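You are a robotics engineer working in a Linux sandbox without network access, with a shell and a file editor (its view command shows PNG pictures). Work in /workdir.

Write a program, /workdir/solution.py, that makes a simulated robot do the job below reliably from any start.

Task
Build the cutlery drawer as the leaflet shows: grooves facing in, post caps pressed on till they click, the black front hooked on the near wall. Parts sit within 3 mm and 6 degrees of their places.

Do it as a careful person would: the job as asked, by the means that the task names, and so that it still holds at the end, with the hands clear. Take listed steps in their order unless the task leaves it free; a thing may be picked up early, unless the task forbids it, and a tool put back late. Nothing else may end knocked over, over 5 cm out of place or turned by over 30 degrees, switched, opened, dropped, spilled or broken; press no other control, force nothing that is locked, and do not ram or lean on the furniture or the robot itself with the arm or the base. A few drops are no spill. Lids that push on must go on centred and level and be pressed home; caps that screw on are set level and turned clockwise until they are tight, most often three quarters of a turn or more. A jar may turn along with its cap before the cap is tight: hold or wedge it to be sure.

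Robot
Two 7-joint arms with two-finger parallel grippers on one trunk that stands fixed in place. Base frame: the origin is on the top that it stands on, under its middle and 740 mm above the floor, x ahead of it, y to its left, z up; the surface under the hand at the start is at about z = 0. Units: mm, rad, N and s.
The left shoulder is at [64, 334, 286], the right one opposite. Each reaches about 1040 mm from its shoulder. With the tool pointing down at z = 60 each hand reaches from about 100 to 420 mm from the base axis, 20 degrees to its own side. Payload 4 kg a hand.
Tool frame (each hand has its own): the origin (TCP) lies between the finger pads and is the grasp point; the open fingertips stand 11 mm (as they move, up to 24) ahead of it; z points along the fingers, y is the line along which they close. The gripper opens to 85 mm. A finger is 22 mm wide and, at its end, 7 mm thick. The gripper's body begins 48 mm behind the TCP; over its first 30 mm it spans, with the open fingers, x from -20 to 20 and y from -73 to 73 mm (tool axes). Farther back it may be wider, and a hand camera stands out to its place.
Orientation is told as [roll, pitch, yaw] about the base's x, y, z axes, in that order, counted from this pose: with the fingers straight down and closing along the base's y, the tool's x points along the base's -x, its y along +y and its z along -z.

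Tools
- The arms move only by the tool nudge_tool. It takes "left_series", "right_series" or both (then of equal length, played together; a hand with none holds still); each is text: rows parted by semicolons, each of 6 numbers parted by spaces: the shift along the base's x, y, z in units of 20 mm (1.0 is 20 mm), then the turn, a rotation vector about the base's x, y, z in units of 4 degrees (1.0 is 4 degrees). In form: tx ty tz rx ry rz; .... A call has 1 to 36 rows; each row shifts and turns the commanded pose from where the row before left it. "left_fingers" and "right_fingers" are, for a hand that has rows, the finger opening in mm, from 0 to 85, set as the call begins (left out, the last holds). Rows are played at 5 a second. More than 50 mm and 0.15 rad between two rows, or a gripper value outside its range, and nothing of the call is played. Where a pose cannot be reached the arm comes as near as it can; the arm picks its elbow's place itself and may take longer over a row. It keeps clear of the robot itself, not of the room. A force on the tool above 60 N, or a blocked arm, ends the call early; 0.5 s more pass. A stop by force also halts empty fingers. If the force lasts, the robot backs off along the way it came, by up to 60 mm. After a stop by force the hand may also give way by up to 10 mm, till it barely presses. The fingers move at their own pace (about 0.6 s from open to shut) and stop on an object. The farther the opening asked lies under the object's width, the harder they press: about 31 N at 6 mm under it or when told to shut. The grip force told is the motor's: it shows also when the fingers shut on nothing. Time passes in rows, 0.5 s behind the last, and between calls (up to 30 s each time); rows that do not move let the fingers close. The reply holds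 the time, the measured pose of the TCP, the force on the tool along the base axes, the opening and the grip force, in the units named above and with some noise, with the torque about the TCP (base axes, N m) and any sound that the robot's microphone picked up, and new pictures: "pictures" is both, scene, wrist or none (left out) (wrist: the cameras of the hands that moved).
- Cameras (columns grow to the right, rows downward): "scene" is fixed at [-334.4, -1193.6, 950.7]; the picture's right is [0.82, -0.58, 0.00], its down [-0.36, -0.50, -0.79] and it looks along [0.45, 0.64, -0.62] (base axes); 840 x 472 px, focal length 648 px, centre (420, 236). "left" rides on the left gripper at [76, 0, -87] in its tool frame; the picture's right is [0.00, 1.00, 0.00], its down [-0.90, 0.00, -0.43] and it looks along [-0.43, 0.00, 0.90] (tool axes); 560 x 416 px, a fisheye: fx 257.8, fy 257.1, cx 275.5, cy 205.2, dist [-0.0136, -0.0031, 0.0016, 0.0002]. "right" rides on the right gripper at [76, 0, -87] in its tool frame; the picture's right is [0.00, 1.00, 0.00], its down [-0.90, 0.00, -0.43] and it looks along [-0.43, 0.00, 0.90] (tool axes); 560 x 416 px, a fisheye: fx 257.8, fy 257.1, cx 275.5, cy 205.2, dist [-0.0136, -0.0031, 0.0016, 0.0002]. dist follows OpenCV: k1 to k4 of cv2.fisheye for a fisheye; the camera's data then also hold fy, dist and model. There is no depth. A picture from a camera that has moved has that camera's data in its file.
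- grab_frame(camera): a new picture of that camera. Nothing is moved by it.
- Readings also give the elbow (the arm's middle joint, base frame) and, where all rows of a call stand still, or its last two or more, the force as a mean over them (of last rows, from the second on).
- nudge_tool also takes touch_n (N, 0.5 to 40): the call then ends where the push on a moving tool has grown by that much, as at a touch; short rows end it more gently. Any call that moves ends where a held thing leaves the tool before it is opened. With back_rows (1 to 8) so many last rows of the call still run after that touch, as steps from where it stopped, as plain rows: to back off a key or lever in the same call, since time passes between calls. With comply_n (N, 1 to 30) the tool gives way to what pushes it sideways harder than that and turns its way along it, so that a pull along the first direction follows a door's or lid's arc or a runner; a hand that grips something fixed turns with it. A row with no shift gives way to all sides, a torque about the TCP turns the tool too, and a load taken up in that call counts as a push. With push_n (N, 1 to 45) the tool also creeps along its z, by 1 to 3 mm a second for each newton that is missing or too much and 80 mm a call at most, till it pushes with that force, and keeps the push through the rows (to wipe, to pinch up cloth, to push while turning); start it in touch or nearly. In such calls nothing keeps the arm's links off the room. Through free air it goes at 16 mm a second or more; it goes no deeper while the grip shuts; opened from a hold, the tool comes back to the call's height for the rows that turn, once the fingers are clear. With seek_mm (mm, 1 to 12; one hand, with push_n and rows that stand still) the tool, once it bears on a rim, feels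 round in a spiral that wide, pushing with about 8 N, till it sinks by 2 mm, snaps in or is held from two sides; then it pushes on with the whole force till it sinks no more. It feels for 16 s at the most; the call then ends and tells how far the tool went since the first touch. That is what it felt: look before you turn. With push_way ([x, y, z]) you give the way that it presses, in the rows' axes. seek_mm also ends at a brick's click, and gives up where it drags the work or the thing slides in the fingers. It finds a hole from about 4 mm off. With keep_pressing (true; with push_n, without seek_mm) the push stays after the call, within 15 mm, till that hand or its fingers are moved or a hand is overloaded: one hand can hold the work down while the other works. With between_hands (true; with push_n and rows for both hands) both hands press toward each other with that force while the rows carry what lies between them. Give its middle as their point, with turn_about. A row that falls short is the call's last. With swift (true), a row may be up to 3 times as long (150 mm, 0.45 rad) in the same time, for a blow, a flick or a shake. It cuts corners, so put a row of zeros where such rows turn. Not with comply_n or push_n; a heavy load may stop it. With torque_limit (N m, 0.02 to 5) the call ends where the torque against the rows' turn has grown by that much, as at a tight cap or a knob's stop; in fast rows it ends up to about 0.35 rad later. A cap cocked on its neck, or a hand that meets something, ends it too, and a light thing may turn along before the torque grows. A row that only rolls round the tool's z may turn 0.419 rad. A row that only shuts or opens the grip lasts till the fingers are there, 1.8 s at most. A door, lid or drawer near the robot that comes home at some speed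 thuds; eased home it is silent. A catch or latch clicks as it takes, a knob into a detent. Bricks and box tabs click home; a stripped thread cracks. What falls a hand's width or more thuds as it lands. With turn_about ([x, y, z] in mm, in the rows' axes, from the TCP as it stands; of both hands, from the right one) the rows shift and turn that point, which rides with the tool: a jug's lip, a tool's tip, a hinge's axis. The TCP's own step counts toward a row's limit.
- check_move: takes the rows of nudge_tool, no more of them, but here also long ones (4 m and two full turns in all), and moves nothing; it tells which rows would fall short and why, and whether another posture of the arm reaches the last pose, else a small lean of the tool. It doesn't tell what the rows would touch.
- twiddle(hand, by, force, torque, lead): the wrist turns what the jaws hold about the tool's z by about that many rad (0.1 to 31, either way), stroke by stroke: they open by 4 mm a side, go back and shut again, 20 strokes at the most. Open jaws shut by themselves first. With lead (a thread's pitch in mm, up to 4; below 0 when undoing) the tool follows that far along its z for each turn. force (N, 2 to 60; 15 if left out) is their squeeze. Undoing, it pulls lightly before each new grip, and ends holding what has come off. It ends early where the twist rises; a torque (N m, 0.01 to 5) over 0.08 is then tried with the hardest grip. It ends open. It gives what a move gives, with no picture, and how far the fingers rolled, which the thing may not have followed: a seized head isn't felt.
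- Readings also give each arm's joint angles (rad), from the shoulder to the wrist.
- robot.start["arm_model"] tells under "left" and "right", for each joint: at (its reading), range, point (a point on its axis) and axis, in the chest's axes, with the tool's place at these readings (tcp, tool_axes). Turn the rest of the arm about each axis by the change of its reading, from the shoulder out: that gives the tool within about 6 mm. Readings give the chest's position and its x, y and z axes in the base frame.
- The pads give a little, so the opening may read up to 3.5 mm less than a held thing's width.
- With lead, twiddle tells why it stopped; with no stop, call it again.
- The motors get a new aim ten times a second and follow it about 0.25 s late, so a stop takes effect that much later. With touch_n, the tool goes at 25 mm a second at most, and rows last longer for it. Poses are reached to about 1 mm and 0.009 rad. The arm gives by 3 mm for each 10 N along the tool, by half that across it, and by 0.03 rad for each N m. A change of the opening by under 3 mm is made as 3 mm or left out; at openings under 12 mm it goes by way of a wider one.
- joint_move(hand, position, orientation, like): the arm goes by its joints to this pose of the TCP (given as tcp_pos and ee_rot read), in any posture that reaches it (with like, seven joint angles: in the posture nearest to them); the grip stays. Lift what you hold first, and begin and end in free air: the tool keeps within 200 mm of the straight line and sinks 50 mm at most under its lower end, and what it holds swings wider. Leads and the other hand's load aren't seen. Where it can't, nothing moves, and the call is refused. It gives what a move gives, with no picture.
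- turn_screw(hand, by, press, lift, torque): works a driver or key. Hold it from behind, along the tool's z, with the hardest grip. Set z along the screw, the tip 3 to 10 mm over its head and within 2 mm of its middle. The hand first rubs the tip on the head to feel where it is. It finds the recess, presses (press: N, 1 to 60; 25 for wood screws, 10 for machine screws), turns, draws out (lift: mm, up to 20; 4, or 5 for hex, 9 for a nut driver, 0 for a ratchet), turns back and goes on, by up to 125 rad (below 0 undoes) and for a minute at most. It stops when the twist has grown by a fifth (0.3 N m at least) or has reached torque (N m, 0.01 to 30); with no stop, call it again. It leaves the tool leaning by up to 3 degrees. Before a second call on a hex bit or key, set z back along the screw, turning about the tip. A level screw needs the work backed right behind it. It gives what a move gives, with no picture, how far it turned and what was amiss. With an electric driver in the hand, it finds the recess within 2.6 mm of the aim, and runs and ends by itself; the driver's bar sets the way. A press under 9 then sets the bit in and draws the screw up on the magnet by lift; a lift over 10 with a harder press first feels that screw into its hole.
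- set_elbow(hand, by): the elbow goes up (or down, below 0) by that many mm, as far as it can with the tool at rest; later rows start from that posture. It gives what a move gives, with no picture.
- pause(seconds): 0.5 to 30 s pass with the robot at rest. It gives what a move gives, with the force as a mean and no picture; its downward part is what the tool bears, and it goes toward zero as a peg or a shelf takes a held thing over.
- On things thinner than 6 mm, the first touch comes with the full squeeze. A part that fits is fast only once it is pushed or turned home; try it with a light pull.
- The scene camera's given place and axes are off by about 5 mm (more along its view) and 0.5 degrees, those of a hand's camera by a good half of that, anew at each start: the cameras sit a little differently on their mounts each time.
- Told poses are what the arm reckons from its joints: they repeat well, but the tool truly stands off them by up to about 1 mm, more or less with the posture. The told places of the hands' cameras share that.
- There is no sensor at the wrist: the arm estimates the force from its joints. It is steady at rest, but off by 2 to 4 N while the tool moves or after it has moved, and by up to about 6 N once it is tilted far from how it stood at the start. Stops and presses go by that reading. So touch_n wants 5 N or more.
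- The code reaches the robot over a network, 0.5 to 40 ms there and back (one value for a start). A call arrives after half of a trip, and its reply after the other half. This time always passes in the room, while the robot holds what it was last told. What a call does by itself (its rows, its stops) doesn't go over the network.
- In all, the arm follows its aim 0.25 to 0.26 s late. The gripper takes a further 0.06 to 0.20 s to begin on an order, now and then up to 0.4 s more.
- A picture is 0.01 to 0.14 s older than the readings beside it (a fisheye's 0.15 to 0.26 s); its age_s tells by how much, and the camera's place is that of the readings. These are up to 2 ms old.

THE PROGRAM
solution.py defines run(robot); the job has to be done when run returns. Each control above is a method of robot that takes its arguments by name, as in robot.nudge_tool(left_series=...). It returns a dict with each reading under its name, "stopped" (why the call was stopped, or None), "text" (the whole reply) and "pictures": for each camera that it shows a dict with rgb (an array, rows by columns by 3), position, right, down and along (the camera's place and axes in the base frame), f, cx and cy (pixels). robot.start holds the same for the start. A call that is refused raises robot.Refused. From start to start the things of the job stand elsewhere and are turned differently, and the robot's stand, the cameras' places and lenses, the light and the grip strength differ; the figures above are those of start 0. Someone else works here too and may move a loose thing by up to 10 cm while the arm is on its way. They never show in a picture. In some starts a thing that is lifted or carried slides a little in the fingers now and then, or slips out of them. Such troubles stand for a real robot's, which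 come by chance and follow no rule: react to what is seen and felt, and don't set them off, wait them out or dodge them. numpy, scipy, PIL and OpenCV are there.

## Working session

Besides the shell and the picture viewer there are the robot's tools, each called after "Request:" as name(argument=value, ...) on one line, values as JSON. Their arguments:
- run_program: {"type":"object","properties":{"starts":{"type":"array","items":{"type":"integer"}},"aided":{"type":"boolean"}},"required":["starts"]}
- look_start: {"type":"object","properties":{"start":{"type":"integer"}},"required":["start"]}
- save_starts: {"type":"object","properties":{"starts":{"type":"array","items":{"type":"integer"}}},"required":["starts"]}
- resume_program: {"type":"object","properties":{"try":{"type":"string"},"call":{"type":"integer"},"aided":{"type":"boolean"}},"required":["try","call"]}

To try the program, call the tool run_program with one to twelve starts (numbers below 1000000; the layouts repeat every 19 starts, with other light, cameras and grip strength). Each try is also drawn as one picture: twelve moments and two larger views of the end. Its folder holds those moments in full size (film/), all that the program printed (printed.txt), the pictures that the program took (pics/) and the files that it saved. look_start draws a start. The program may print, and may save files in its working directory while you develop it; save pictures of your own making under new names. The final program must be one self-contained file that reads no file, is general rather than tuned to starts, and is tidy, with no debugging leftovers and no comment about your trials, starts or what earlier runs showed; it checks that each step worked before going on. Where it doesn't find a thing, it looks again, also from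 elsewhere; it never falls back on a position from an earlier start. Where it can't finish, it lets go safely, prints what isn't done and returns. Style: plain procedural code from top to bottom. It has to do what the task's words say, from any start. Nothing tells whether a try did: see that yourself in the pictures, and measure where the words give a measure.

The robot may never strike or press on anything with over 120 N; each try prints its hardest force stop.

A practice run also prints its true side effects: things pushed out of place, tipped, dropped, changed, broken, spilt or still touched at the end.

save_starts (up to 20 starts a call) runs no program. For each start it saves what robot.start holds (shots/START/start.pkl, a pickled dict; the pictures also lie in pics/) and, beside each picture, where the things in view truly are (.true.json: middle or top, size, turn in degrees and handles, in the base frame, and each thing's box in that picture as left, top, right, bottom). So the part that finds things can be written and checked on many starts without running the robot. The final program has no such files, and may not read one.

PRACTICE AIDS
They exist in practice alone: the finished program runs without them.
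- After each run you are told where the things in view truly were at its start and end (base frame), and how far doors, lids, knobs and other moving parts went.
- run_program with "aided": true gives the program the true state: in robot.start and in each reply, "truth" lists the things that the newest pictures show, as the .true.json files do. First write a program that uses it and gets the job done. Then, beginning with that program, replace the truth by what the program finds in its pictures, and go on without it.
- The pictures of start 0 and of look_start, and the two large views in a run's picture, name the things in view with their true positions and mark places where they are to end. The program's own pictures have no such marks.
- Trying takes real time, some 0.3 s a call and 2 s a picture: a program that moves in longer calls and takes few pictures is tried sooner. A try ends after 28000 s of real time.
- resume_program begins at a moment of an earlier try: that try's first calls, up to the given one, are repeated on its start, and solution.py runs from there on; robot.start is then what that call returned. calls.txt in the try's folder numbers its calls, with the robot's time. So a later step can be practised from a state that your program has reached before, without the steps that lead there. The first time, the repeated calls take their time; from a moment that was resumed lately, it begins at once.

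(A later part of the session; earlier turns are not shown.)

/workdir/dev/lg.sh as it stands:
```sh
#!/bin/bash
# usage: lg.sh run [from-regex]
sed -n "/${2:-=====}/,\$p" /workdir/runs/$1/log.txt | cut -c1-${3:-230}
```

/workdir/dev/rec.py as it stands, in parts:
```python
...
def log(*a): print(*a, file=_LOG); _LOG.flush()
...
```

Request:
run_program(starts=[0,1,5,15], aided=true)

```text
start 0: the program ran to its end; ended at 1094 s after 600 calls; force stops 0; side effects: none; picture: runs/013_start0/film.png
truly, at the start (base frame, mm): long drawer wall middle [290.0, 45.0, 34.0], turned -90.0 degrees; short drawer wall middle [260.0, -480.0, 34.0], turned 180.0 degrees; drawer bin middle [404.0, -544.0, 28.0], turned 1.0 degrees; long drawer wall middle [345.0, 45.0, 34.0], turned -90.0 degrees; short drawer wall middle [260.0, -524.0, 34.0], turned 180.0 degrees; drawer bin middle [316.0, -754.0, 28.0], turned -170.0 degrees; long divider middle [400.0, 45.0, 25.0], turned -90.0 degrees; cross divider middle [260.0, -568.0, 25.0], turned 0.0 degrees; cross divider middle [260.0, -612.0, 25.0], turned 0.0 degrees; cross divider middle [260.0, -656.0, 25.0], turned 0.0 degrees; hook-on drawer front middle [212.0, 45.0, 44.0], turned -90.0 degrees; post cap middle [183.0, -135.0, 8.0], turned -37.0 degrees; post cap middle [167.0, -263.0, 8.0], turned -142.0 degrees; post cap middle [129.0, -199.0, 8.0], turned -96.0 degrees; post cap middle [155.0, -422.0, 8.0], turned -99.0 degrees; drawer leaflet middle [602.0, -77.0, 133.0], turned -91.0 degrees
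truly, at the end (base frame, mm): long drawer wall middle [430.0, -281.0, 42.0], turned -90.0 degrees; short drawer wall middle [341.0, -151.0, 42.0], turned 0.0 degrees; drawer bin middle [298.0, -247.0, 40.0], turned 90.0 degrees; long drawer wall middle [250.0, -280.0, 42.0], turned 90.0 degrees; short drawer wall middle [341.0, -411.0, 42.0], turned 180.0 degrees; drawer bin middle [385.0, -313.0, 40.0], turned -90.0 degrees; long divider middle [341.0, -281.0, 33.0], turned -90.0 degrees; cross divider middle [341.0, -280.0, 33.0], turned 0.0 degrees; cross divider middle [341.0, -345.0, 33.0], turned -1.0 degrees; cross divider middle [341.0, -216.0, 33.0], turned 0.0 degrees; hook-on drawer front middle [212.0, 51.0, 44.0], turned -89.0 degrees; post cap middle [250.0, -410.0, 80.0], turned -71.0 degrees; post cap middle [250.0, -150.0, 80.0], turned -146.0 degrees; post cap middle [430.0, -150.0, 80.0], turned -71.0 degrees; post cap middle [430.0, -410.0, 80.0], turned -160.0 degrees; valve cartridge middle [190.0, 525.0, 26.0], turned -90.0 degrees
Not done: the front has slid in the fingers
Not built in: front

start 1: the program ran to its end; ended at 257 s after 128 calls; force stops 0; side effects: none; picture: runs/013_start1/film.png
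truly, at the start (base frame, mm): long drawer wall middle [340.0, 495.0, 34.0], turned -90.0 degrees; short drawer wall middle [310.0, -30.0, 34.0], turned 180.0 degrees; drawer bin middle [274.0, -301.0, 28.0], turned 138.0 degrees; long drawer wall middle [395.0, 495.0, 34.0], turned -90.0 degrees; short drawer wall middle [310.0, -74.0, 34.0], turned 180.0 degrees; drawer bin middle [441.0, -242.0, 28.0], turned 180.0 degrees; long divider middle [450.0, 495.0, 25.0], turned -90.0 degrees; cross divider middle [310.0, -118.0, 25.0], turned 0.0 degrees; cross divider middle [310.0, -162.0, 25.0], turned 0.0 degrees; cross divider middle [310.0, -206.0, 25.0], turned 0.0 degrees; hook-on drawer front middle [262.0, 495.0, 44.0], turned -90.0 degrees; post cap middle [219.0, 272.0, 8.0], turned -124.0 degrees; post cap middle [186.0, 219.0, 8.0], turned -121.0 degrees; post cap middle [162.0, 147.0, 8.0], turned 109.0 degrees; post cap middle [223.0, 170.0, 8.0], turned 23.0 degrees; drawer bottom middle [390.0, 170.0, 40.0], turned -90.0 degrees
truly, at the end (base frame, mm): long drawer wall middle [300.0, 170.0, 42.0], turned 90.0 degrees; short drawer wall middle [310.0, -30.0, 34.0], turned 180.0 degrees; drawer bin middle [274.0, -301.0, 28.0], turned 138.0 degrees; long drawer wall middle [480.0, 170.0, 42.0], turned -90.0 degrees; short drawer wall middle [312.0, -107.0, 39.0], turned -180.0 degrees; drawer bin middle [441.0, -242.0, 28.0], turned 180.0 degrees; long divider middle [450.0, 495.0, 25.0], turned -90.0 degrees; cross divider middle [310.0, -121.0, 25.0], turned 0.0 degrees; cross divider middle [310.0, -162.0, 25.0], turned 0.0 degrees; cross divider middle [310.0, -206.0, 25.0], turned 0.0 degrees; hook-on drawer front middle [262.0, 495.0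, 44.0], turned -90.0 degrees; post cap middle [219.0, 272.0, 8.0], turned -124.0 degrees; post cap middle [186.0, 219.0, 8.0], turned -121.0 degrees; post cap middle [162.0, 147.0, 8.0], turned 109.0 degrees; post cap middle [223.0, 170.0, 8.0], turned 23.0 degrees; trim bell middle [250.0, 825.0, 17.0], turned -90.0 degrees
Not done: the fingers met something on their way to the short wall
Not built in: short wall, short wall, long divider, cross divider, cross divider, cross divider, bin, bin, post cap, post cap, post cap, post cap, front

start 5: the program ran to its end; ended at 420 s after 219 calls; force stops 0; side effects: none; picture: runs/013_start5/film.png
truly, at the start (base frame, mm): long drawer wall middle [290.0, 545.0, 34.0], turned -90.0 degrees; short drawer wall middle [260.0, 20.0, 34.0], turned 180.0 degrees; drawer bin middle [14.0, 123.0, 28.0], turned -39.0 degrees; long drawer wall middle [345.0, 545.0, 34.0], turned -90.0 degrees; short drawer wall middle [260.0, -24.0, 34.0], turned 180.0 degrees; drawer bin middle [415.0, -135.0, 28.0], turned -157.0 degrees; long divider middle [400.0, 545.0, 25.0], turned -90.0 degrees; cross divider middle [260.0, -68.0, 25.0], turned 0.0 degrees; cross divider middle [260.0, -112.0, 25.0], turned 0.0 degrees; cross divider middle [260.0, -156.0, 25.0], turned 0.0 degrees; hook-on drawer front middle [212.0, 545.0, 44.0], turned -90.0 degrees; post cap middle [194.0, 288.0, 8.0], turned -56.0 degrees; post cap middle [122.0, 232.0, 8.0], turned -64.0 degrees; post cap middle [192.0, 204.0, 8.0], turned -114.0 degrees; post cap middle [132.0, 178.0, 8.0], turned 116.0 degrees; drawer leaflet middle [591.0, 460.0, 133.0], turned -90.0 degrees
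truly, at the end (base frame, mm): long drawer wall middle [251.0, 220.0, 42.0], turned 90.0 degrees; short drawer wall middle [341.0, 89.0, 42.0], turned -180.0 degrees; drawer bin middle [19.0, 195.0, 28.0], turned -42.0 degrees; long drawer wall middle [431.0, 219.0, 42.0], turned -90.0 degrees; short drawer wall middle [340.0, 350.0, 42.0], turned 0.0 degrees; drawer bin middle [415.0, -135.0, 28.0], turned -157.0 degrees; long divider middle [341.0, 220.0, 33.0], turned -90.0 degrees; cross divider middle [341.0, 284.0, 33.0], turned 0.0 degrees; cross divider middle [341.0, 220.0, 33.0], turned 0.0 degrees; cross divider middle [341.0, 156.0, 33.0], turned 0.0 degrees; hook-on drawer front middle [212.0, 545.0, 44.0], turned -90.0 degrees; post cap middle [194.0, 288.0, 8.0], turned -56.0 degrees; post cap middle [122.0, 232.0, 8.0], turned -64.0 degrees; post cap middle [192.0, 204.0, 8.0], turned -114.0 degrees; post cap middle [132.0, 178.0, 8.0], turned 116.0 degrees; side sprayer middle [423.0, 850.0, 73.0], turned -90.0 degrees
Not done: the left hand finds no clear way
Not built in: bin, bin, post cap, post cap, post cap, post cap, front

start 15: the program ran to its end; ended at 773 s after 402 calls; force stops 0; side effects: pressed on the robot itself with the arm or base; picture: runs/013_start15/film.png
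truly, at the start (base frame, mm): long drawer wall middle [289.0, 77.0, 34.0], turned -89.0 degrees; short drawer wall middle [260.0, -480.0, 34.0], turned 180.0 degrees; drawer bin middle [399.0, -510.0, 28.0], turned 11.0 degrees; long drawer wall middle [345.0, 45.0, 34.0], turned -90.0 degrees; short drawer wall middle [260.0, -524.0, 34.0], turned 180.0 degrees; drawer bin middle [256.0, -790.0, 28.0], turned 1.0 degrees; long divider middle [400.0, 45.0, 25.0], turned -90.0 degrees; cross divider middle [260.0, -568.0, 25.0], turned 0.0 degrees; cross divider middle [260.0, -612.0, 25.0], turned 0.0 degrees; cross divider middle [260.0, -656.0, 25.0], turned 0.0 degrees; hook-on drawer front middle [212.0, 45.0, 44.0], turned -90.0 degrees; post cap middle [125.0, -190.0, 8.0], turned 103.0 degrees; post cap middle [199.0, -155.0, 8.0], turned 52.0 degrees; post cap middle [189.0, -210.0, 8.0], turned -100.0 degrees; post cap middle [167.0, -315.0, 8.0], turned -95.0 degrees; carton leaflet middle [576.0, -515.0, 133.0], turned 90.0 degrees
truly, at the end (base frame, mm): long drawer wall middle [422.0, -281.0, 42.0], turned -94.0 degrees; short drawer wall middle [342.0, -144.0, 45.0], turned -4.0 degrees; drawer bin middle [293.0, -239.0, 45.0], turned 86.0 degrees; long drawer wall middle [243.0, -266.0, 48.0], turned 86.0 degrees; short drawer wall middle [324.0, -404.0, 45.0], turned 176.0 degrees; drawer bin middle [375.0, -310.0, 42.0], turned 86.0 degrees; long divider middle [333.0, -274.0, 36.0], turned -94.0 degrees; cross divider middle [333.0, -274.0, 36.0], turned -5.0 degrees; cross divider middle [328.0, -338.0, 36.0], turned -5.0 degrees; cross divider middle [337.0, -210.0, 36.0], turned -5.0 degrees; hook-on drawer front middle [212.0, 45.0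, 44.0], turned -90.0 degrees; post cap middle [432.0, -151.0, 80.0], turned 131.0 degrees; post cap middle [199.0, -155.0, 8.0], turned 52.0 degrees; post cap middle [414.0, -410.0, 80.0], turned 166.0 degrees; post cap middle [167.0, -315.0, 8.0], turned -95.0 degrees; gooseneck spout middle [425.0, 489.0, 95.0], turned 0.0 degrees
Not done: the fingers met something on their way to the post cap
Not built in: post cap, post cap, front
```

```bash
cd /workdir; cat > dev/sm.sh <<'EOF'
#!/bin/bash
# compact summary: one line per part
for r in "$@"; do echo "--- $r"; python - "$r" <<'PY'
import sys,re
out=''
for l in open('/workdir/runs/%s/log.txt'%sys.argv[1]):
    l=re.sub(r'\s+',' ',l.strip()).replace('[ ','[').replace(' ]',']')
    if l.startswith('====='): out+='\n'+' '.join(l.split()[1:-2])+':'
    elif l.startswith('# shift'): out+=' sh'+l[8:]
    elif l.startswith('# sag'): out+=' sag'+l[6:]
    elif l.startswith('# entered'): out+=' sw'+l.split('swing ')[1]
    elif l.startswith('# seated'): out+=' z'+l[9:]
    elif l.startswith('# pressed'): out+=' p'+l[10:]
    elif l.startswith('# built'):
        m=re.findall(r'-?\d+\.?\d*',l); out+=' B(%s %s %s|%s|%s)'%(m[0],m[1],m[2],m[4],m[7])
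    elif l.startswith('# TROUBLE') or l.startswith('# LOST') or l.startswith('# !'): out+=' <<'+l[2:].replace('TROUBLE ','')+'>>'
print(out)
PY
done
EOF
chmod +x dev/sm.sh; dev/sm.sh 013_start0 013_start1 013_start5 013_start15
```

```text
--- 013_start0

0 long wall 71.9: sh0.24 sag[-0.2] sw[0.2] z0.08 B(-0.2 0.3 -0.5|-0.04|0.9)
1 long wall 123.8: sh1.35 sag[0.2] sw[0.] z-0.02 B(0.5 0.2 0.1|0.31|0.93)
2 short wall 166.1: sh0.08 sag[-0.2] sw[-1.9] z-0.18 B(0. 0. -0.2|-0.25|0.92)
3 short wall 207.3: sh-0.83 sag[0.2] sw[-0.4] z0.72 B(0.4 -0.3 -0.3|0.05|0.96)
4 long divider 240.3: sh0.08 sag[-0.7] sw[0.2] z-0.09 B(0.2 -0.4 -0.1|0.23|0.81)
5 cross divider 272.4: sh-0.54 sag[-0.4] sw[0.2] z-0.18 B(-0.3 -0.3 0.7|-0.64|0.95)
6 cross divider 305.4: sh-0.08 sag[-0.4] sw[-0.4] z-0.52 B(0. 0.1 0.1|-0.73|0.8)
7 cross divider 337.9: sh-0.39 sag[-0.9] sw[0.2] z-0.96 B(-0.2 0.1 -0.1|0.72|0.91)
8 bin 371.8: sag[2.8 3.5] sag[2.7 3.4] sag[2.8 3.6] <<the bin has slid in the fingers>> sag[1. 1.9] sw[0. 0.1] sw[-7.9 -2.8] <<the bin does not go into its place>> sag[2.5 3.2] sw[0.1 0.2] sw[-8.5 -2.8] <<the bin does not go into its place>> sag[1.5 2.5] sw[0.5 0.5] sw[-8.5 -3.1] <<the bin does not go into its place>> sag[1.4 2.1] sw[-0.1 -0.1] sw[-8.5 -2.9] <<the bin does not go into its place>> <<the bin is not in the fingers>> <<LOST [319. -754. 102.]>> sag[0.5 1.5] sw[0.3 0.2] sw[-7.1 -2.6] z-1.33 B(-0.5 -2.3 -2.8|-0.14|1.0)
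9 bin 649.3: sag[2. 3.] sw[-1.7 -2.2] sw[8.8 1.2] <<the bin does not go into its place>> sag[1.8 2.6] sw[-2.3 -2.5] sw[-0.7 -2.] z0.25 B(-0.4 1.6 -5.1|0.92|0.93)
10 post cap 735.8: p-3.88 [-0.3 1.5] B(-0.2 -0.1 -0.3|0.06|0.53)
11 post cap 775.7: <<the fingers met something on their way to the post cap>> p-4.36 [1.7 -1.3] B(-0.5 -0.1 -0.6|-0.16|0.53)
12 post cap 831.4: p-3.29 [-1. 0.8] B(-0.8 -0.1 1.1|-0.2|0.75)
13 post cap 864.8: p-4.58 [0.1 0.4] B(0.3 -0.1 -0.3|0.01|0.78)
14 front 895.4: sag[-5.6 -9.8] sag[-5.1 -9.7] sag[-5. -10.2] <<the front has slid in the fingers>> sag[-5. -9.6] sag[-5.3 -9.4] sag[-4.8 -9.1] <<the front has slid in the fingers>> sag[-5. -9.7] sag[-4.8 -9.8] sag[-5.4 -9.4] <<the front has slid in the fingers>> sag[-5.4 -9.9] sag[-4.7 -10.2] sag[-7.6 -2.5] <<the front has slid in the fingers>> sag[-4.9 -9.6] sag[-8.2 -2.7] sag[-5.4 -9.4] <<the front has slid in the fingers>> sag[-5.4 -10.] sag[-5.2 -9.4] sag[-5.6 -9.6] <<the front has slid in the fingers>> sag[-4.9 -9.5] sag[-5.6 -9.6] sag[-5. -10.] <<the front has slid in the fingers>>
--- 013_start1

0 long wall 65.6: sh0.8 sag[-0.4] sw[0.] z0.28 B(-0.4 -0.2 -0.6|0.07|0.83)
1 long wall 112.8: sh1.75 sag[0.2] sw[0.] z0.66 B(0.4 -0.3 -0.1|-0.11|0.96)
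2 short wall 149.0: <<the short wall is not in the fingers>> <<LOST [310. -73. 105.]>> <<the fingers met something on their way to the short wall>> <<the fingers met something on their way to the short wall>> <<the fingers met something on their way to the short wall>> <<the fingers met something on their way to the short wall>> <<the fingers met something on their way to the short wall>> <<the fingers met something on their way to the short wall>>
--- 013_start5

0 long wall 69.9: sh-0.0 sag[-0.4] sw[0.2] z-0.1 B(-0.6 -0.2 -0.3|-0.13|0.86)
1 long wall 115.9: sh0.98 sag[-0.4] sw[0.2] z0.55 B(0.3 0.1 -0.8|0.27|0.93)
2 short wall 151.3: sh-1.05 sag[-0.2] sw[-0.4] z0.14 B(0.5 -0.4 -0.1|0.08|0.88)
3 short wall 187.7: sh-0.43 sag[-0.] sw[0.2] z0.34 B(0.7 -0.5 -0.7|0.03|0.9)
4 long divider 218.8: sh-0.34 sag[-0.9] sw[0.2] z0.12 B(0.1 -0.3 -0.|0.13|0.83)
5 cross divider 253.2: sh-0.24 sag[-0.] sw[-0.5] z-0.02 B(0.4 -0.1 0.2|0.37|0.86)
6 cross divider 285.9: sh-0.48 sag[0.5] sw[-0.] z0.02 B(-0.2 0.3 0.3|-0.17|0.92)
7 cross divider 321.4: sh-0.88 sag[0.5] sw[34.5] <<the cross divider does not go into its place>> sh-0.48 sag[0.2] sw[-0.] z-0.21 B(-0.1 -0.3 -0.2|0.59|0.95)
8 bin 391.5: <<the bin is not in the fingers>> <<LOST [12. 124. 100.]>> <<the left hand finds no clear way>> <<the left hand finds no clear way>> <<the left hand finds no clear way>> <<the left hand finds no clear way>> <<the left hand finds no clear way>> <<the left hand finds no clear way>>
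--- 013_start15

0 long wall 69.2: sh0.33 sag[-0.] sw[0.] z0.19 B(-0.2 -0.3 -0.3|-0.21|0.88)
1 long wall 121.5: sh0.24 sag[-0.9] sw[0.4] z0.03 B(-0.4 -0. 0.1|0.24|0.95)
2 short wall 163.2: sh0.47 sag[-0.2] sw[0.6] z0.33 B(0.2 -0.5 -0.1|-0.09|0.94)
3 short wall 203.4: sh-0.52 sag[0.4] sw[-0.2] z0.59 B(0.3 -0.6 -0.2|0.2|0.94)
4 long divider 236.4: sh0.42 sag[-0.7] sw[0.2] z0.22 B(0.7 0. 0.1|0.05|0.85)
5 cross divider 269.0: sh-0.4 sag[-0.2] sw[-0.] z-0.03 B(0. 0.2 -0.6|-0.9|0.95)
6 cross divider 301.7: sh-0.56 sag[-2.2] sw[1.5] z-0.85 B(0. 0.2 -0.2|-0.53|0.89)
7 cross divider 332.9: sh-0.8 sag[-1.6] sw[0.7] z-0.06 B(0.3 0.3 0.6|0.33|0.86)
8 bin 367.0: sag[1. 1.9] sw[0.4 0.4] sw[-2.1 -0.6] z-0.77 B(-0.5 -1.2 -3.4|0.68|1.0)
9 bin 408.8: sag[2.8 3.8] sag[2.9 3.8] sag[3. 3.9] <<the bin has slid in the fingers>> sag[3.2 4.] sag[3.2 3.9] sag[3.4 4.2] <<the bin has slid in the fingers>> sag[2.7 3.6] sw[-1.9 -2.6] sw[7.1 0.3] <<the bin does not go into its place>> sag[3.3 4.2] sw[-2.5 -2.9] sw[-2.3 -3.1] z1.09 B(-0.4 1. -1.9|1.29|0.76)
10 post cap 554.0: p-2.41 [0.3 1.5] B(-0.4 -0. -0.9|-0.18|0.56)
11 post cap 597.2: <<the post cap is not clearly seen>> p-2.17 [0.1 -0.6] B(-0. -0.2 -1.1|-0.|0.67)
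12 post cap 688.2: <<the fingers met something on their way to the post cap>> <<the fingers met something on their way to the post cap>> <<the fingers met something on their way to the post cap>> <<the fingers met something on their way to the post cap>> <<the fingers met something on their way to the post cap>> <<the fingers met something on their way to the post cap>> <<the fingers met something on their way to the post cap>>
```

```bash
cd /workdir && dev/lg.sh 013_start1 "===== 2" 330 | head -32; echo; dev/lg.sh 013_start5 "===== 8" 330 | head -24; echo;  grep -B6 -A12 "bin is not in the fingers" runs/013_start0/log.txt | cut -c1-330
```

```text
===== 2 short wall 149.0 cpu 17
  157.7 l 37 to [317.7 -73.7 156.9] err [ 0.2  0.6 -1.7] [ 0.3  0.2 -0.1] F [1.3, -0.4, -0.3] M [0.05, 0.28, 0.03] w 45.2  
  view 23 approach 
# near 0.72 0.96
# pre short wall left [309.73 -73.51   4.14   0.     0.    -0.  ] [  6.     0.   -60.3   -0.     0.    -3.14] 10.0
  159.6 l 2 to [315.7 -73.5 124.4] err [ 0.6  1.2 -0.3] [0.3 0.1 0.1] F [-0.6, 0.1, -0.3] M [-0.27, -0.14, 0.03] w 28.0  
  160.5 l 2 to [315.7 -73.5  92.4] err [ 0.3  0.6 -0.3] [0.3 0.1 0.1] F [0.0, 0.3, -0.3] M [-0.26, 0.02, -0.06] w 28.0  
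  162.2 l 6 to [315.7 -73.5  64.4] err [ 0.5  1.1 -0.5] [-0.1 -0.   0.1] F [0.7, -0.4, -0.1] M [-0.08, 0.04, 0.09] w 28.0 {'touch_n': 7} 
  164.2 l 3 to [315.7 -73.5  64.4] err [ 0.7  0.9 -0.4] [-0.2 -0.1  0. ] F [0.9, -0.9, 0.0] M [-0.06, 0.05, 0.06] w 10.0  
  165.9 l 6 to [315.7 -73.5 164.4] err [0.5 1.2 0.6] [-0.3 -0.1  0.1] F [-0.6, -0.6, -1.5] M [0.04, -0.04, 0.11] w 0.0  ['stopped in row 6 (left hand): the held thing left the tool; the commanded pose is now the measured one']
# TROUBLE the short wall is not in the fingers
  167.2 l 3 to [316.2 -72.3 165. ] err [ 0.1  0.  -0.1] [-0. -0.  0.] F [-0.4, -0.5, -1.2] M [0.06, 0.01, 0.09] w 28.0  
  168.3 l 3 to [316.2 -72.3 205. ] err [0.1 0.3 0.5] [-0. -0.  0.] F [1.5, -0.5, -1.0] M [0.06, 0.19, -0.08] w 28.0  
# LOST [310. -73. 105.]
  175.2 l 32 to [240.  600.2 330. ] err [-0.9  0.2 -0.6] [-0.2 -0.1 -0.2] F [1.2, -0.4, -1.0] M [-0.05, 0.12, -0.21] w 28.0  
  179.5 r 15 to [291.9  -9.9 230. ] err [-0.2 -1.1 -0.6] [-0.   0.2  0.1] F [-0.8, 0.2, 0.6] M [-0.02, -0.12, -0.1] w 85.2  
  view 24 look_over 
  181.3 r 3 to [291.9 -99.9 230. ] err [ 0.  -0.4 -1.3] [0.2 0.2 0.1] F [-2.9, 1.1, 1.9] M [-0.04, -0.4, -0.01] w 85.2  
  view 25 look_over 
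  186.2 r 13 to [ 240.  -599.8  330. ] err [-1.  -0.8 -0.3] [ 0.4  0.1 -0.2] F [0.3, 1.5, 0.1] M [-0.12, 0.16, -0.06] w 85.2  
  193.1 l 32 to [ 317.8 -128.3  151.6] err [-2.2 -1.6 -1.6] [-0.   0.2  0. ] F [-0.1, 1.3, 0.1] M [-0.27, -0.05, -0.02] w 44.8  
  view 26 approach 
# near 0.51 0.65
# pre short wall left [ 311.21 -127.69    3.81    0.      0.     -0.  ] [  6.     0.   -60.3   -0.     0.    -3.14] 10.0
  195.0 l 2 to [ 317.2 -127.7  124.1] err [-0.2  0.1 -0.1] [0.1 0.2 0.1] F [0.0, 0.9, 0.8] M [-0.05, 0.04, -0.11] w 28.0  
  195.9 l 2 to [ 317.2 -127.7   92.1] err [-0.  -0.1 -0.3] [0.  0.2 0.1] F [-0.4, 0.5, 0.4] M [-0.18, -0.07, 0.05] w 28.0  
  197.7 l 6 to [ 317.2 -127.7   64.1] err [0.4 0.7 7.7] [0.2 0.2 0.2] F [-0.6, 2.2, 0.3] M [-0.05, -0.11, -0.17] w 28.4 {'touch_n': 7} ["stopped in row 6 (left hand): the force on the tool changed by as much as was asked; the commanded pose now lies on the row's line, as far along as the tool got"]
# TROUBLE the fingers met something on their way to the short wall
  199.2 l 5 to [ 317.6 -127.   130. ] err [-0.2 -1.   0.1] [-0.2 -0.   0. ] F [-0.6, 0.4, -1.1] M [-0.17, -0.12, -0.03] w 28.0  
  200.6 l 1 to [ 318.7 -127.7  156.6] err [-0.   0.3  0.4] [-0.3 -0.3 -0.2] F [-0.7, -0.9, -0.9] M [0.09, -0.05, -0.08] w 44.8  
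  view 27 approach 
# near 0.57 0.67

===== 8 bin 391.5 cpu 21
  394.1 l 7 to [ 42.2 145.6 148.4] err [-0.9  0.1 -0.4] [ 0.3 -0.2 -0.1] F [1.7, -0.3, 1.4] M [-0.09, 0.13, -0.01] w 44.9  
  view 50 approach 
# near 0.48 0.82
# pre bin left [ 11.55 123.64  -0.81   0.     0.     0.89] [ 38.4    9.83 -70.55   0.33  -0.33   1.55] 2.2
  396.1 l 1 to [ 43.4 147.2 129.7] err [ 0.6 -0.1 -0.8] [-0.   0.   0.2] F [-0.3, -1.1, 2.2] M [-0.04, -0.14, -0.05] w 18.2  
  397.2 l 2 to [ 43.4 147.2  85.7] err [ 0.6 -0.3 -0.5] [-0.   0.   0.2] F [1.4, -0.3, 2.5] M [-0.2, 0.04, 0.09] w 18.2  
  398.6 l 4 to [ 43.4 147.2  69.7] err [-0.3  0.5 -0.3] [-0.   0.   0.2] F [3.9, -1.3, 0.3] M [0.15, 0.47, 0.11] w 18.2 {'touch_n': 7} 
  400.1 l 3 to [ 43.4 147.2  69.7] err [ 0.1  0.1 -0.5] [-0.   0.   0.2] F [3.6, -0.9, 0.2] M [0.09, 0.5, 0.02] w 0.0  
  401.8 l 6 to [ 43.4 147.2 169.7] err [-0.1  0.8  0.1] [-0.3 -0.2  0.2] F [-0.6, 0.1, -0.2] M [-0.22, -0.01, -0.16] w 0.0  
# TROUBLE the bin is not in the fingers
  403.0 l 3 to [ 43.3 148.  169.8] err [ 0.1 -0.1 -0.2] [0.1 0.1 0. ] F [-0.7, 0.2, 0.0] M [-0.21, -0.06, -0.19] w 18.2  
  404.3 l 3 to [ 43.3 148.  209.8] err [0.2 0.3 0.1] [-0.1  0.1  0. ] F [0.6, -0.3, 1.0] M [-0.15, 0.07, -0.09] w 18.2  
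# LOST [ 12. 124. 100.]
  405.8 l 4 to [ -6.  186.7 230. ] err [ 0.2  0.1 -0.5] [-0.1  0.1  0.3] F [1.9, -0.3, -0.4] M [0.08, 0.13, 0.13] w 84.8  
  view 51 look_over 
  408.1 l 1 to [  5.4 155.6 230. ] err [-0.7  0.6  0.2] [-0.1 -0.1  0.2] F [1.8, 0.9, -0.3] M [-0.06, 0.24, 0.11] w 84.8  
  view 52 look_over 
# TROUBLE the left hand finds no clear way
# TROUBLE the left hand finds no clear way
# TROUBLE the left hand finds no clear way
# TROUBLE the left hand finds no clear way
# TROUBLE the left hand finds no clear way
# TROUBLE the left hand finds no clear way

# pre bin right [ 318.79 -755.04    0.72    0.      0.      1.75] [ -0.     0.   -63.67  -0.     0.    -3.14] 55.0
  595.8 r 1 to [ 318.8 -755.   124.4] err [-0.1  0.3  0. ] [-0.2  0.1 -0.3] F [-1.2, 0.2, -0.3] M [0.16, -0.1, -0.16] w 70.7  
  596.9 r 2 to [ 318.8 -755.    80.4] err [-1.1  0.4  0. ] [-0.2  0.1 -0.3] F [0.2, 1.0, 0.0] M [-0.08, 0.12, 0.01] w 70.7  
  598.4 r 4 to [ 318.8 -755.    64.4] err [0.9 0.2 0. ] [-0.3  0.1 -0.3] F [0.8, 1.0, -2.0] M [-0.04, 0.12, 0.09] w 70.7 {'touch_n': 7} 
  599.7 r 3 to [ 318.8 -755.    64.4] err [0.9 0.2 0. ] [-0.3  0.1  0.2] F [-0.2, 0.0, -1.4] M [0.14, -0.02, 0.11] w 46.6  
  601.4 r 6 to [ 318.8 -755.   164.4] err [0.5 1.  1.2] [-0.3  0.1  0.2] F [-0.4, 1.2, -1.6] M [-0.08, 0.03, 0.0] w 46.6  
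# TROUBLE the bin is not in the fingers
  602.5 r 3 to [ 319.3 -754.   165.6] err [0.4 0.7 0.5] [-0. -0.  0.] F [0.7, 0.0, -4.0] M [0.13, 0.24, -0.05] w 70.7  
  603.7 r 3 to [ 319.3 -754.   205.6] err [0.6 0.3 0.5] [-0.3 -0.2  0.1] F [0.6, 0.3, -2.2] M [0.02, 0.09, 0.02] w 70.7  
# LOST [ 319. -754.  102.]
  604.6 r 2 to [ 319.2 -684.1  230. ] err [0.2 0.2 0.3] [-0.3  0.  -0.1] F [0.4, -0.6, -1.8] M [0.21, 0.13, 0.01] w 84.7  
  view 68 look_over 
  606.6 r 3 to [ 319.2 -774.1  230. ] err [-0.2  0.2 -0.4] [0.2 0.  0.1] F [0.1, 2.0, -1.0] M [-0.29, 0.03, -0.03] w 84.7  
  view 69 look_over 
  610.5 r 7 to [ 406.5 -545.3  141.6] err [0.6 0.5 0.9] [ 0.1 -0.1 -0.1] F [-0.6, -0.3, -1.6] M [0.09, -0.08, 0.07] w 70.7  
  view 70 approach 
# near 0.57 0.88
# pre bin right [ 406.58 -545.41   -0.61    0.      0.      1.56] [ -0.     0.   -63.67  -0.     0.    -3.14] 55.0
  612.8 r 1 to [ 406.6 -545.4  123.1] err [-0.6 -0.4 -0.5] [ 0.1 -0.  -0. ] F [-0.2, -0.1, -0.8] M [0.03, 0.11, 0.08] w 70.7  
```

View /workdir/runs/013_start15/film.png

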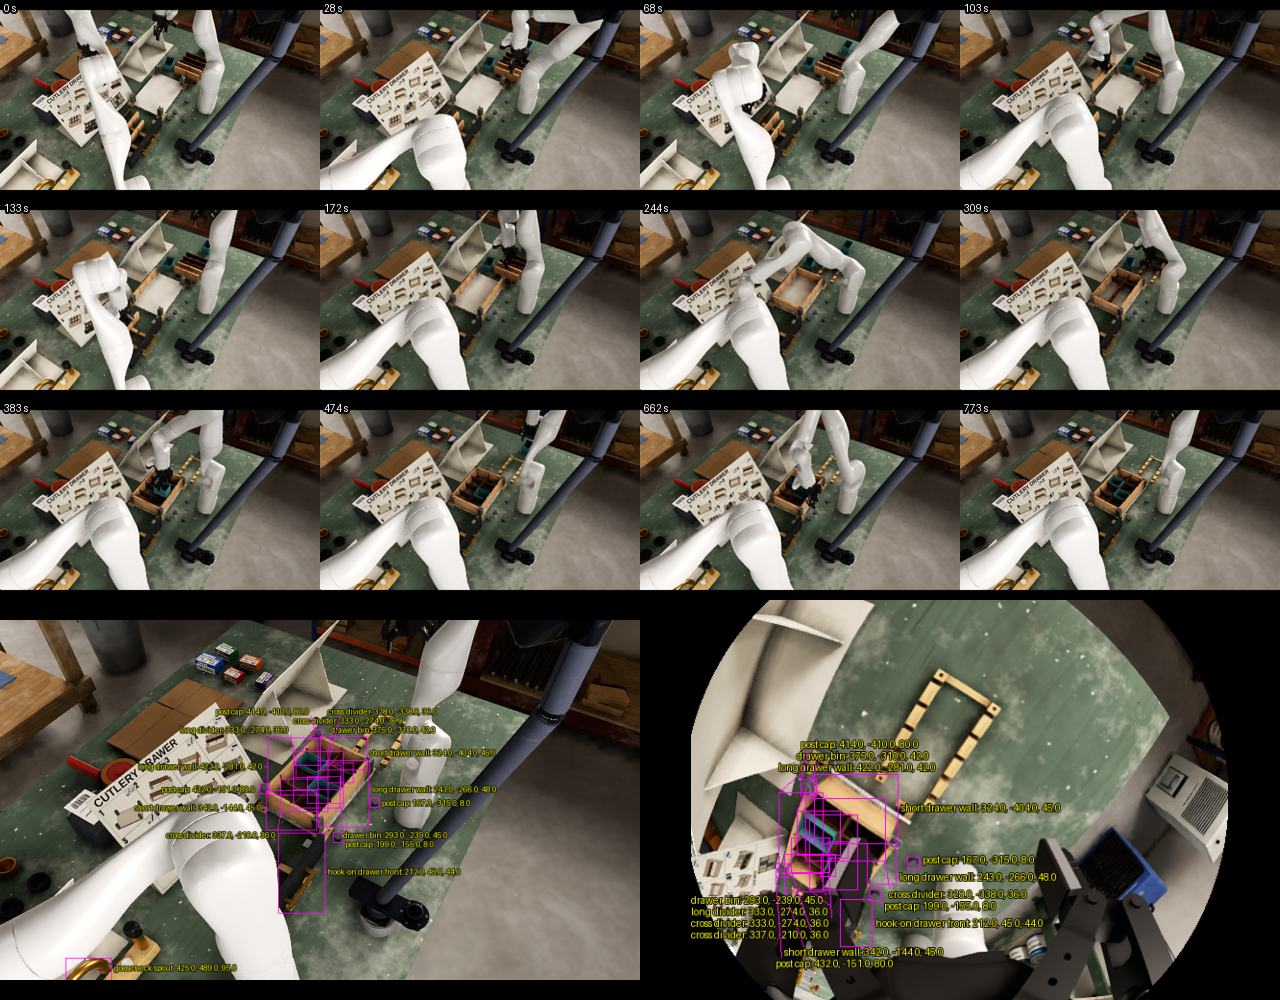

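```bash
cd /workdir && dev/lg.sh 013_start15 "===== 10" 260 | sed -e 's/the commanded pose.*//' | head -130
```

```text
===== 10 post cap 554.0 cpu 24
  564.6 r 10 to [ 239.9 -599.9  330. ] err [ 0.  -0.3 -0.5] [0.2 0.2 0.4] F [0.2, -1.3, 1.0] M [0.23, 0.16, -0.06] w 85.1  
  571.2 l 21 to [ 125.2 -189.9   96.2] err [ 1.3 -0.7 -0.6] [ 0.2  0.2 -0.1] F [0.0, 0.9, -0.1] M [-0.1, -0.07, -0.03] w 45.2  
  view 69 approach 
# near 0.76 0.62
# pre post cap left [ 125.85 -189.15    0.03    0.      0.     -0.  ] [ -0.     0.   -26.87   0.     0.    -0.79] 24.0
  573.6 l 1 to [ 125.8 -189.2   86.9] err [ 1.1  0.4 -0.3] [ 0.   0.2 -0.1] F [-0.5, 0.2, -0.3] M [0.18, -0.06, -0.05] w 39.9  
  574.5 l 2 to [ 125.8 -189.2   42.9] err [ 0.9 -0.  -0.9] [ 0.1  0.1 -0.1] F [-0.1, 1.0, 0.3] M [-0.15, 0.0, 0.05] w 39.9  
  575.8 l 4 to [ 125.8 -189.2   26.9] err [-0.2  0.6 -0.2] [ 0.1  0.1 -0.1] F [0.4, 0.6, 0.1] M [-0.12, 0.09, 0.06] w 39.9 {'touch_n': 7} 
  577.8 l 3 to [ 125.8 -189.2   26.9] err [ 0.3  0.2 -0.1] [ 0.1  0.1 -0.1] F [-0.1, 0.4, 0.2] M [-0.04, 0.02, 0.08] w 23.1  
  579.5 l 6 to [ 125.8 -189.2  126.9] err [0.6 0.5 0.8] [ 0.   0.2 -0.1] F [-0.5, 0.1, -0.4] M [-0.08, -0.13, 0.01] w 23.1  
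  582.1 l 10 to [ 430.5 -149.9  129.3] err [1.2 0.5 0.4] [-0.1  0.1  0.1] F [-0.6, 0.0, 0.3] M [0.08, -0.12, 0.02] w 23.1  
  view 70 press_on true-est [-1.5 -0.6  2.4] tilt 0 foot [105.0, 120.0]
# drawer [ 0.7  0.3 -0.5] [-0.    0.02 -0.06] 494 0.77 [-0.3 -0.   0.1 -0.1  0.3 -0.4 -0.   0. ]
  584.2 l 4 to [ 431.4 -149.7  111.8] err [-0.4  0.3 -0.3] [-0.1  0.1  0.1] F [0.6, 1.3, -0.4] M [-0.1, 0.08, 0.01] w 23.1 {'touch_n': 10} 
  585.4 l 3 to [ 431.4 -149.7  107.3] err [-0.3  0.3 -0.5] [-0.1  0.1  0.1] F [-0.7, 0.5, -0.3] M [-0.01, -0.01, 0.07] w 23.1 {'touch_n': 7} 
  588.1 l 5 to [ 431.4 -149.7  107.3] err [ -0.5   1.5 -10.9] [-0.2  0.   0.1] F [-0.3, 0.9, 0.9] M [0.02, 0.03, 0.1] w 23.1 {'push_n': 32, 'seek_mm': 5, 'push_way': [0, 0, -1]} ['the left tool went since the first touch: [-0.4, 0.9, -6.1]', 'heard: snap', 'st
# pressed -2.41 [0.3 1.5]
  589.4 l 3 to [ 430.9 -148.2   96.4] err [0. 0. 0.] [ 0. -0.  0.] F [0.0, 0.1, -0.1] M [0.01, -0.05, 0.12] w 40.3  
  590.5 l 3 to [ 430.9 -148.2  136.4] err [-0.1 -0.1 -0. ] [ 0. -0.  0.] F [-0.2, 1.6, 0.0] M [-0.19, -0.05, 0.03] w 40.3  
  596.5 l 27 to [ 452.9 -189.2  200. ] err [-0.  -0.6 -1. ] [-0.1  0.2 -0.3] F [-0.8, 0.9, -0.1] M [-0.11, -0.14, 0.03] w 85.1  
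  view 71 look_over 
# drawer [ 0.4  0.4 -0.1] [-0.02  0.01  0.06] 1280 0.84 [-0.3  0.1 -0.3  0.1  0.  -0.4 -0.1 -0.4]
# built [-0.4 -0.  -0.9] [ 0.   -0.18  0.  ] 36 0.56
===== 11 post cap 597.2 cpu 32
  607.2 l 20 to [239.9 600.1 330. ] err [-0.3 -0.8 -0.7] [ 0.2 -0.1 -0.2] F [-0.9, 1.1, -0.3] M [-0.13, -0.2, -0.01] w 85.1  
  610.5 r 12 to [ 198.9 -210.3   98.3] err [-0.4 -0.1 -0.6] [-0.1  0.3  0.2] F [-0.9, -0.9, 0.3] M [0.2, 0.08, -0.03] w 45.2  
  view 72 approach 
# near 0.53 0.69
# pre post cap right [ 189.13 -210.47   -0.01    0.      0.     -0.  ] [  9.71   0.   -29.28  -0.    -0.42  -0.  ] 24.0
  613.2 r 5 to [ 195.5 -208.8   98. ] err [ 0.1 -0.7  0. ] [-0.1 -0.   0.1] F [-0.6, -0.5, 1.5] M [0.08, -0.11, -0.02] w 45.2  
  view 73 approach 
# near 0.6 0.62
# pre post cap right [ 189.36 -209.73    0.06    0.      0.     -0.  ] [  6.35  -1.7  -28.98  -0.04  -0.28  -0.26] 24.0
  615.8 r 5 to [ 199.1 -209.7   98.3] err [-0.1 -0.6  0.6] [-0.1  0.2  0.2] F [-0.1, -1.7, 1.0] M [0.31, 0.06, -0.16] w 45.2  
  view 74 approach 
# near 0.53 0.69
# pre post cap right [ 189.07 -210.15   -0.      0.      0.     -0.  ] [  9.71   0.   -29.28  -0.    -0.42  -0.  ] 24.0
  618.5 r 5 to [ 195.4 -208.5   98. ] err [ 0.1 -0.2 -0.4] [ 0.  -0.   0.2] F [-0.6, -0.5, 1.3] M [0.15, -0.11, -0.03] w 45.2  
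  view 75 approach 
# near 0.58 0.65
# pre post cap right [ 189.34 -209.68    0.12    0.      0.     -0.  ] [  6.35  -1.7  -28.98  -0.04  -0.28  -0.26] 24.0
  621.1 r 5 to [ 199.1 -209.7   98.4] err [-0.7 -0.4  0.1] [0.  0.3 0. ] F [-1.0, -1.1, 0.9] M [0.13, -0.11, -0.07] w 45.2  
  view 76 approach 
# near 0.54 0.62
# pre post cap right [ 189.14 -210.4     0.04    0.      0.     -0.  ] [  9.71   0.   -29.28  -0.    -0.42  -0.  ] 24.0
  623.7 r 5 to [ 195.5 -208.7   98. ] err [ 0.2  0.3 -0.2] [ 0.  -0.   0.3] F [0.2, -0.8, 1.3] M [0.32, -0.13, -0.15] w 45.2  
  view 77 approach 
# near 0.61 0.76
# pre post cap right [ 189.44 -209.93    0.06    0.      0.     -0.  ] [  6.35  -1.7  -28.98  -0.04  -0.28  -0.26] 24.0
# TROUBLE the post cap is not clearly seen
  628.0 r 13 to [ 314.7 -650.   290. ] err [-0.6 -0.7 -0.3] [ 0.2  0.1 -0.2] F [-1.0, 0.3, 1.8] M [-0.06, -0.05, -0.07] w 85.1  
  view 78 look_over 
  630.3 r 5 to [ 204.9 -499.9  290. ] err [ 0.4 -0.6 -0.3] [-0.4 -0.2 -0.2] F [-0.5, -0.4, 0.2] M [0.19, -0.14, -0.14] w 85.1  
  view 79 look_over 
  632.8 r 6 to [ 163.1 -278.6  290. ] err [-0.3  0.3 -0.7] [-0.1 -0.1  0.1] F [-0.1, -0.4, 1.4] M [0.21, -0.08, -0.17] w 85.1  
  view 80 look_over 
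  635.0 r 4 to [ 135.5 -119.8  290. ] err [-0.2  0.4  0. ] [ 0.2 -0.1  0.2] F [-0.1, -1.3, 1.4] M [0.4, 0.22, -0.21] w 85.1  
  view 81 look_over 
  638.8 r 12 to [ 239.9 -599.9  330. ] err [-0.3  0.4 -0.5] [-0.  -0.2  0.2] F [-0.6, -0.4, 1.8] M [0.04, -0.06, -0.02] w 85.1  
  642.5 l 12 to [233.2  97.4 290. ] err [ 0.2  0.6 -0.5] [ 0.   0.2 -0.1] F [-0.5, 1.0, -0.4] M [-0.22, -0.16, 0.0] w 85.1  
  view 82 look_over 
  645.3 l 4 to [373.2  97.2 290. ] err [ 0.4 -0.  -1.1] [ 0.1  0.3 -0.2] F [0.4, 0.6, -0.3] M [-0.15, -0.06, 0.09] w 85.1  
  view 83 look_over 
  657.3 l 13 to [239.9 600.1 330. ] err [ 0.1 -0.3 -0.1] [-0.2 -0.  -0.2] F [0.3, 1.5, 0.3] M [-0.24, -0.05, 0.11] w 85.1  
  660.8 r 12 to [ 194.4 -207.9   97.8] err [ 0.6 -0.1  0.4] [-0.  -0.1 -0.1] F [0.0, -0.4, 1.3] M [0.03, 0.03, -0.4] w 45.2  
  view 84 approach 
# near 0.61 0.62
# pre post cap right [ 188.98 -210.14    0.02    0.      0.     -0.  ] [  6.35  -1.7  -28.98  -0.04  -0.28  -0.26] 24.0
  663.2 r 1 to [ 195.3 -208.5   89. ] err [-0.1  0.1 -0.1] [ 0.2 -0.2 -0.1] F [0.1, -0.8, 1.6] M [0.12, -0.05, -0.23] w 39.9  
  664.1 r 2 to [ 195.3 -208.5   45. ] err [ 0.5  0.1 -0.1] [ 0.1  0.  -0.1] F [0.4, 1.0, 1.5] M [0.02, 0.0, -0.14] w 39.9  
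  665.4 r 4 to [ 195.3 -208.5   29. ] err [ 0.5 -0.1 -0.3] [ 0.1 -0.1 -0.1] F [-0.3, -0.1, 0.6] M [0.03, -0.08, -0.23] w 39.9 {'touch_n': 7} 
  667.5 r 3 to [ 195.3 -208.5   29. ] err [ 0.5 -0.1 -0.3] [ 0.1 -0.1 -0.1] F [-0.2, -0.1, 0.5] M [0.01, -0.08, -0.24] w 23.8  
  669.2 r 6 to [ 195.3 -208.5  129. ] err [ 0.1 -0.   0.6] [ 0.  -0.1 -0.1] F [-0.1, -0.9, 1.4] M [0.21, -0.08, -0.35] w 23.8  
  672.7 r 15 to [ 431.9 -416.9  131.2] err [0.  0.4 0.2] [-0.3 -0.1  0.1] F [0.0, -0.4, 0.0] M [0.14, 0.05, -0.15] w 23.8  
  view 85 press_on true-est [ 0.3  0.7 -0. ] tilt 0 foot [103.0, 118.0]
# drawer [-0.2  0.5 -0. ] [ 0.02  0.01 -0.05] 744 0.78 [ 0.1 -0.3 -0.3 -0.3 -0.2  0.  -0.3 -0.5]
  674.9 r 4 to [ 431.5 -416.5  114.1] err [0.9 0.3 0.1] [-0.3 -0.1  0.2] F [-0.9, -0.3, 2.6] M [-0.07, -0.15, -0.12] w 23.8 {'touch_n': 10} 
  676.0 r 3 to [ 431.5 -416.5  109.6] err [-0.2  0.3  0.1] [-0.2 -0.1  0.1] F [-0.3, -0.3, 1.6] M [0.13, 0.05, 0.01] w 23.8 {'touch_n': 7} 
  684.0 r 5 to [ 431.5 -416.5  109.6] err [ -0.1  -0.2 -10.7] [0.2 0.9 0.2] F [-1.8, -3.0, -1.1] M [0.41, -0.19, -0.11] w 23.8 {'push_n': 32, 'seek_mm': 5, 'push_way': [0, 0, -1]} ['the right tool went since the first touch: [-0.6, -0.3, -2.8]', 'heard: snap',
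# pressed -2.17 [ 0.1 -0.6]
  685.3 r 3 to [ 431.4 -416.7   98.9] err [0.8 0.4 1. ] [0. 0. 0.] F [-1.1, -1.0, 1.1] M [0.3, -0.18, -0.13] w 39.9  
  686.4 r 3 to [ 431.4 -416.7  138.9] err [0.3 0.5 1.3] [-0.1 -0.   0. ] F [0.0, -0.9, 0.9] M [0.1, 0.01, -0.15] w 39.9  
  687.5 r 3 to [ 353.7 -385.9  200. ] err [0.4 0.4 0.5] [-0.2 -0.   0. ] F [0.4, -0.3, 1.6] M [0.03, -0.08, -0.02] w 85.1  
  view 86 look_over 
# drawer [-1.1 -0.1  0. ] [ 0.11 -0.02 -0.1 ] 1296 0.82 [-0.6 -0.4 -0.2  0.2  0.1 -0.3  0.  -0.1]
# built [-0.  -0.2 -1.1] [ 0. -0. -0.] 36 0.67
===== 12 post cap 688.2 cpu 47
  692.9 r 7 to [ 239.9 -599.9  330. ] err [ 1.   0.6 -0.2] [ 0.2 -0.  -0.1] F [1.5, -0.3, 1.7] M [0.18, 0.29, -0.15] w 85.1  
  698.1 l 20 to [ 198.7 -155.4   95.8] err [-1.1 -0.8  1.1] [-0.4  0.  -0. ] F [-0.9, 0.6, 0.3] M [-0.08, -0.11, -0.03] w 45.2  
  view 87 approach 
# near 0.69 0.62
# pre post cap left [ 200.67 -154.54    0.04    0.      0.     -0.  ] [ -0.     0.   -26.87   0.     0.    -0.79] 24.0
  700.6 l 1 to [ 200.7 -154.5   86.9] err [-0.3  1.1  0.8] [-0.3 -0.  -0. ] F [0.7, 1.3, 1.4] M [-0.26, 0.04, 0.08] w 40.3  
  701.5 l 2 to [ 200.7 -154.5   42.9] err [-0.7  0.5  0.3] [-0.1  0.1 -0.1] F [-0.1, 0.3, 0.5] M [-0.05, -0.02, -0.02] w 40.3  
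  702.6 l 4 to [ 200.7 -154.5   26.9] err [-1.3  0.5 11.8] [-0.1 -0.1 -0.2] F [-1.9, 1.5, -0.7] M [-0.04, -0.06, -0.01] w 39.9 {'touch_n': 7} ["stopped in row 3 (left hand): the force on the tool changed by as much as was asked; 
# TROUBLE the fingers met something on their way to the post cap
  705.5 l 8 to [ 199.4 -154.   130. ] err [ 0.7 -0.6 -0.8] [0.  0.2 0.1] F [0.4, 0.8, 0.3] M [-0.08, -0.05, 0.0] w 40.3  
  708.2 l 3 to [ 200.7 -154.5   95.9] err [0.4 0.2 0.2] [-0.2  0.2 -0.1] F [0.5, 1.3, -0.8] M [-0.12, 0.13, 0.03] w 45.2  
  view 88 approach 
# near 0.69 0.73
# pre post cap left [ 200.23 -154.59    0.04    0.      0.     -0.  ] [ -0.     0.   -26.87   0.     0.    -0.79] 24.0
  710.6 l 1 to [ 200.2 -154.6   86.9] err [0.5 0.4 0.3] [-0.1  0.1 -0.1] F [-0.4, 0.5, 0.5] M [-0.08, -0.05, -0.02] w 40.3  
  711.7 l 2 to [ 200.2 -154.6   42.9] err [ 0.2  0.2 -0.5] [-0.1  0.  -0.2] F [-0.5, 0.2, -0.1] M [-0.03, -0.05, 0.04] w 39.9  
  713.0 l 4 to [ 200.2 -154.6   26.9] err [-0.7 -0.   8. ] [-0.4 -0.5 -0.4] F [-1.6, 0.8, 0.1] M [-0.12, -0.08, 0.02] w 39.9 {'touch_n': 7} ["stopped in row 4 (left hand): the force on the tool changed by as much as was asked; 
# TROUBLE the fingers met something on their way to the post cap
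  715.2 l 8 to [ 199.5 -154.6  130. ] err [1.  0.3 0.9] [0.4 0.2 0.5] F [-0.3, 0.5, -1.2] M [-0.03, -0.03, 0.01] w 40.3  
  717.5 l 2 to [ 200.2 -154.6   95.9] err [ 1.   0.1 -0.4] [0.3 0.4 0.2] F [-0.2, 0.7, 0.9] M [-0.16, -0.07, -0.02] w 45.2  
  view 89 approach 
# near 0.69 0.62
# pre post cap left [ 200.31 -154.54    0.06    0.      0.     -0.  ] [ -0.     0.   -26.87   0.     0.    -0.79] 24.0
  720.0 l 1 to [ 200.3 -154.5   86.9] err [-0.  -0.3  0.3] [ 0.1 -0.1  0.1] F [-0.2, 0.9, 0.9] M [-0.14, -0.07, 0.04] w 40.3  
  720.9 l 2 to [ 200.3 -154.5   42.9] err [ 0.1  0.1 -0.2] [ 0.1 -0.1  0.1] F [0.4, 0.7, 0.0] M [0.01, 0.01, 0.01] w 40.3  
  722.3 l 4 to [ 200.3 -154.5   26.9] err [-1.7 -0.2  6. ] [-0.  -0.2 -0. ] F [-1.3, 1.5, 1.1] M [-0.11, 0.04, -0.08] w 39.9 {'touch_n': 7} ["stopped in row 4 (left hand): the force on the tool changed by as much as was asked; 
# TROUBLE the fingers met something on their way to the post cap
  724.6 l 9 to [ 198.6 -154.7  130. ] err [1.1 0.  1.5] [0.  0.1 0.1] F [0.4, 0.2, 0.4] M [-0.06, 0.0, -0.08] w 40.3  
  726.9 l 2 to [ 200.3 -154.5   95.9] err [1.6 0.  0.2] [-0.2  0.4  0.1] F [0.1, 2.2, -0.3] M [-0.22, -0.12, 0.03] w 45.2  
  view 90 approach 
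# near 0.68 0.7
# pre post cap left [ 200.42 -154.39    0.03    0.      0.     -0.  ] [ -0.     0.   -26.87   0.     0.    -0.79] 24.0
  729.4 l 1 to [ 200.4 -154.4   86.9] err [0.1 0.3 0.1] [0.  0.2 0.1] F [-0.1, 1.2, 0.9] M [-0.25, -0.13, -0.03] w 40.3  
  730.3 l 2 to [ 200.4 -154.4   42.9] err [-0.  -0.4 -0.2] [0.1 0.1 0.1] F [-1.2, 0.8, 0.5] M [-0.31, -0.13, -0.02] w 40.3  
  731.6 l 4 to [ 200.4 -154.4   26.9] err [-0.8  0.4  9.1] [0.  0.  0.1] F [-1.8, 0.9, 0.8] M [-0.06, -0.1, 0.04] w 39.9 {'touch_n': 7} ["stopped in row 4 (left hand): the force on the tool changed by as much as was asked; 
# TROUBLE the fingers met something on their way to the post cap
  733.7 l 8 to [ 199.6 -154.   130. ] err [ 0.7 -0.2  0.3] [-0.   0.2 -0. ] F [-0.5, 1.4, -0.3] M [-0.18, -0.14, 0.1] w 40.3  
  736.0 l 2 to [ 200.4 -154.4   95.9] err [ 0.7 -0.5  0.1] [0.  0.2 0.1] F [-0.2, 1.7, 0.1] M [-0.13, -0.04, 0.02] w 45.2  
  view 91 approach 
# near 0.68 0.76
# pre post cap left [ 200.41 -154.18    0.09    0.      0.     -0.  ] [ -0.     0.   -26.87   0.     0.    -0.79] 24.0
  738.5 l 1 to [ 200.4 -154.2   87. ] err [0.2 0.3 0.1] [0.  0.2 0.1] F [0.5, 0.9, -0.1] M [-0.04, 0.03, 0.01] w 40.3  
```

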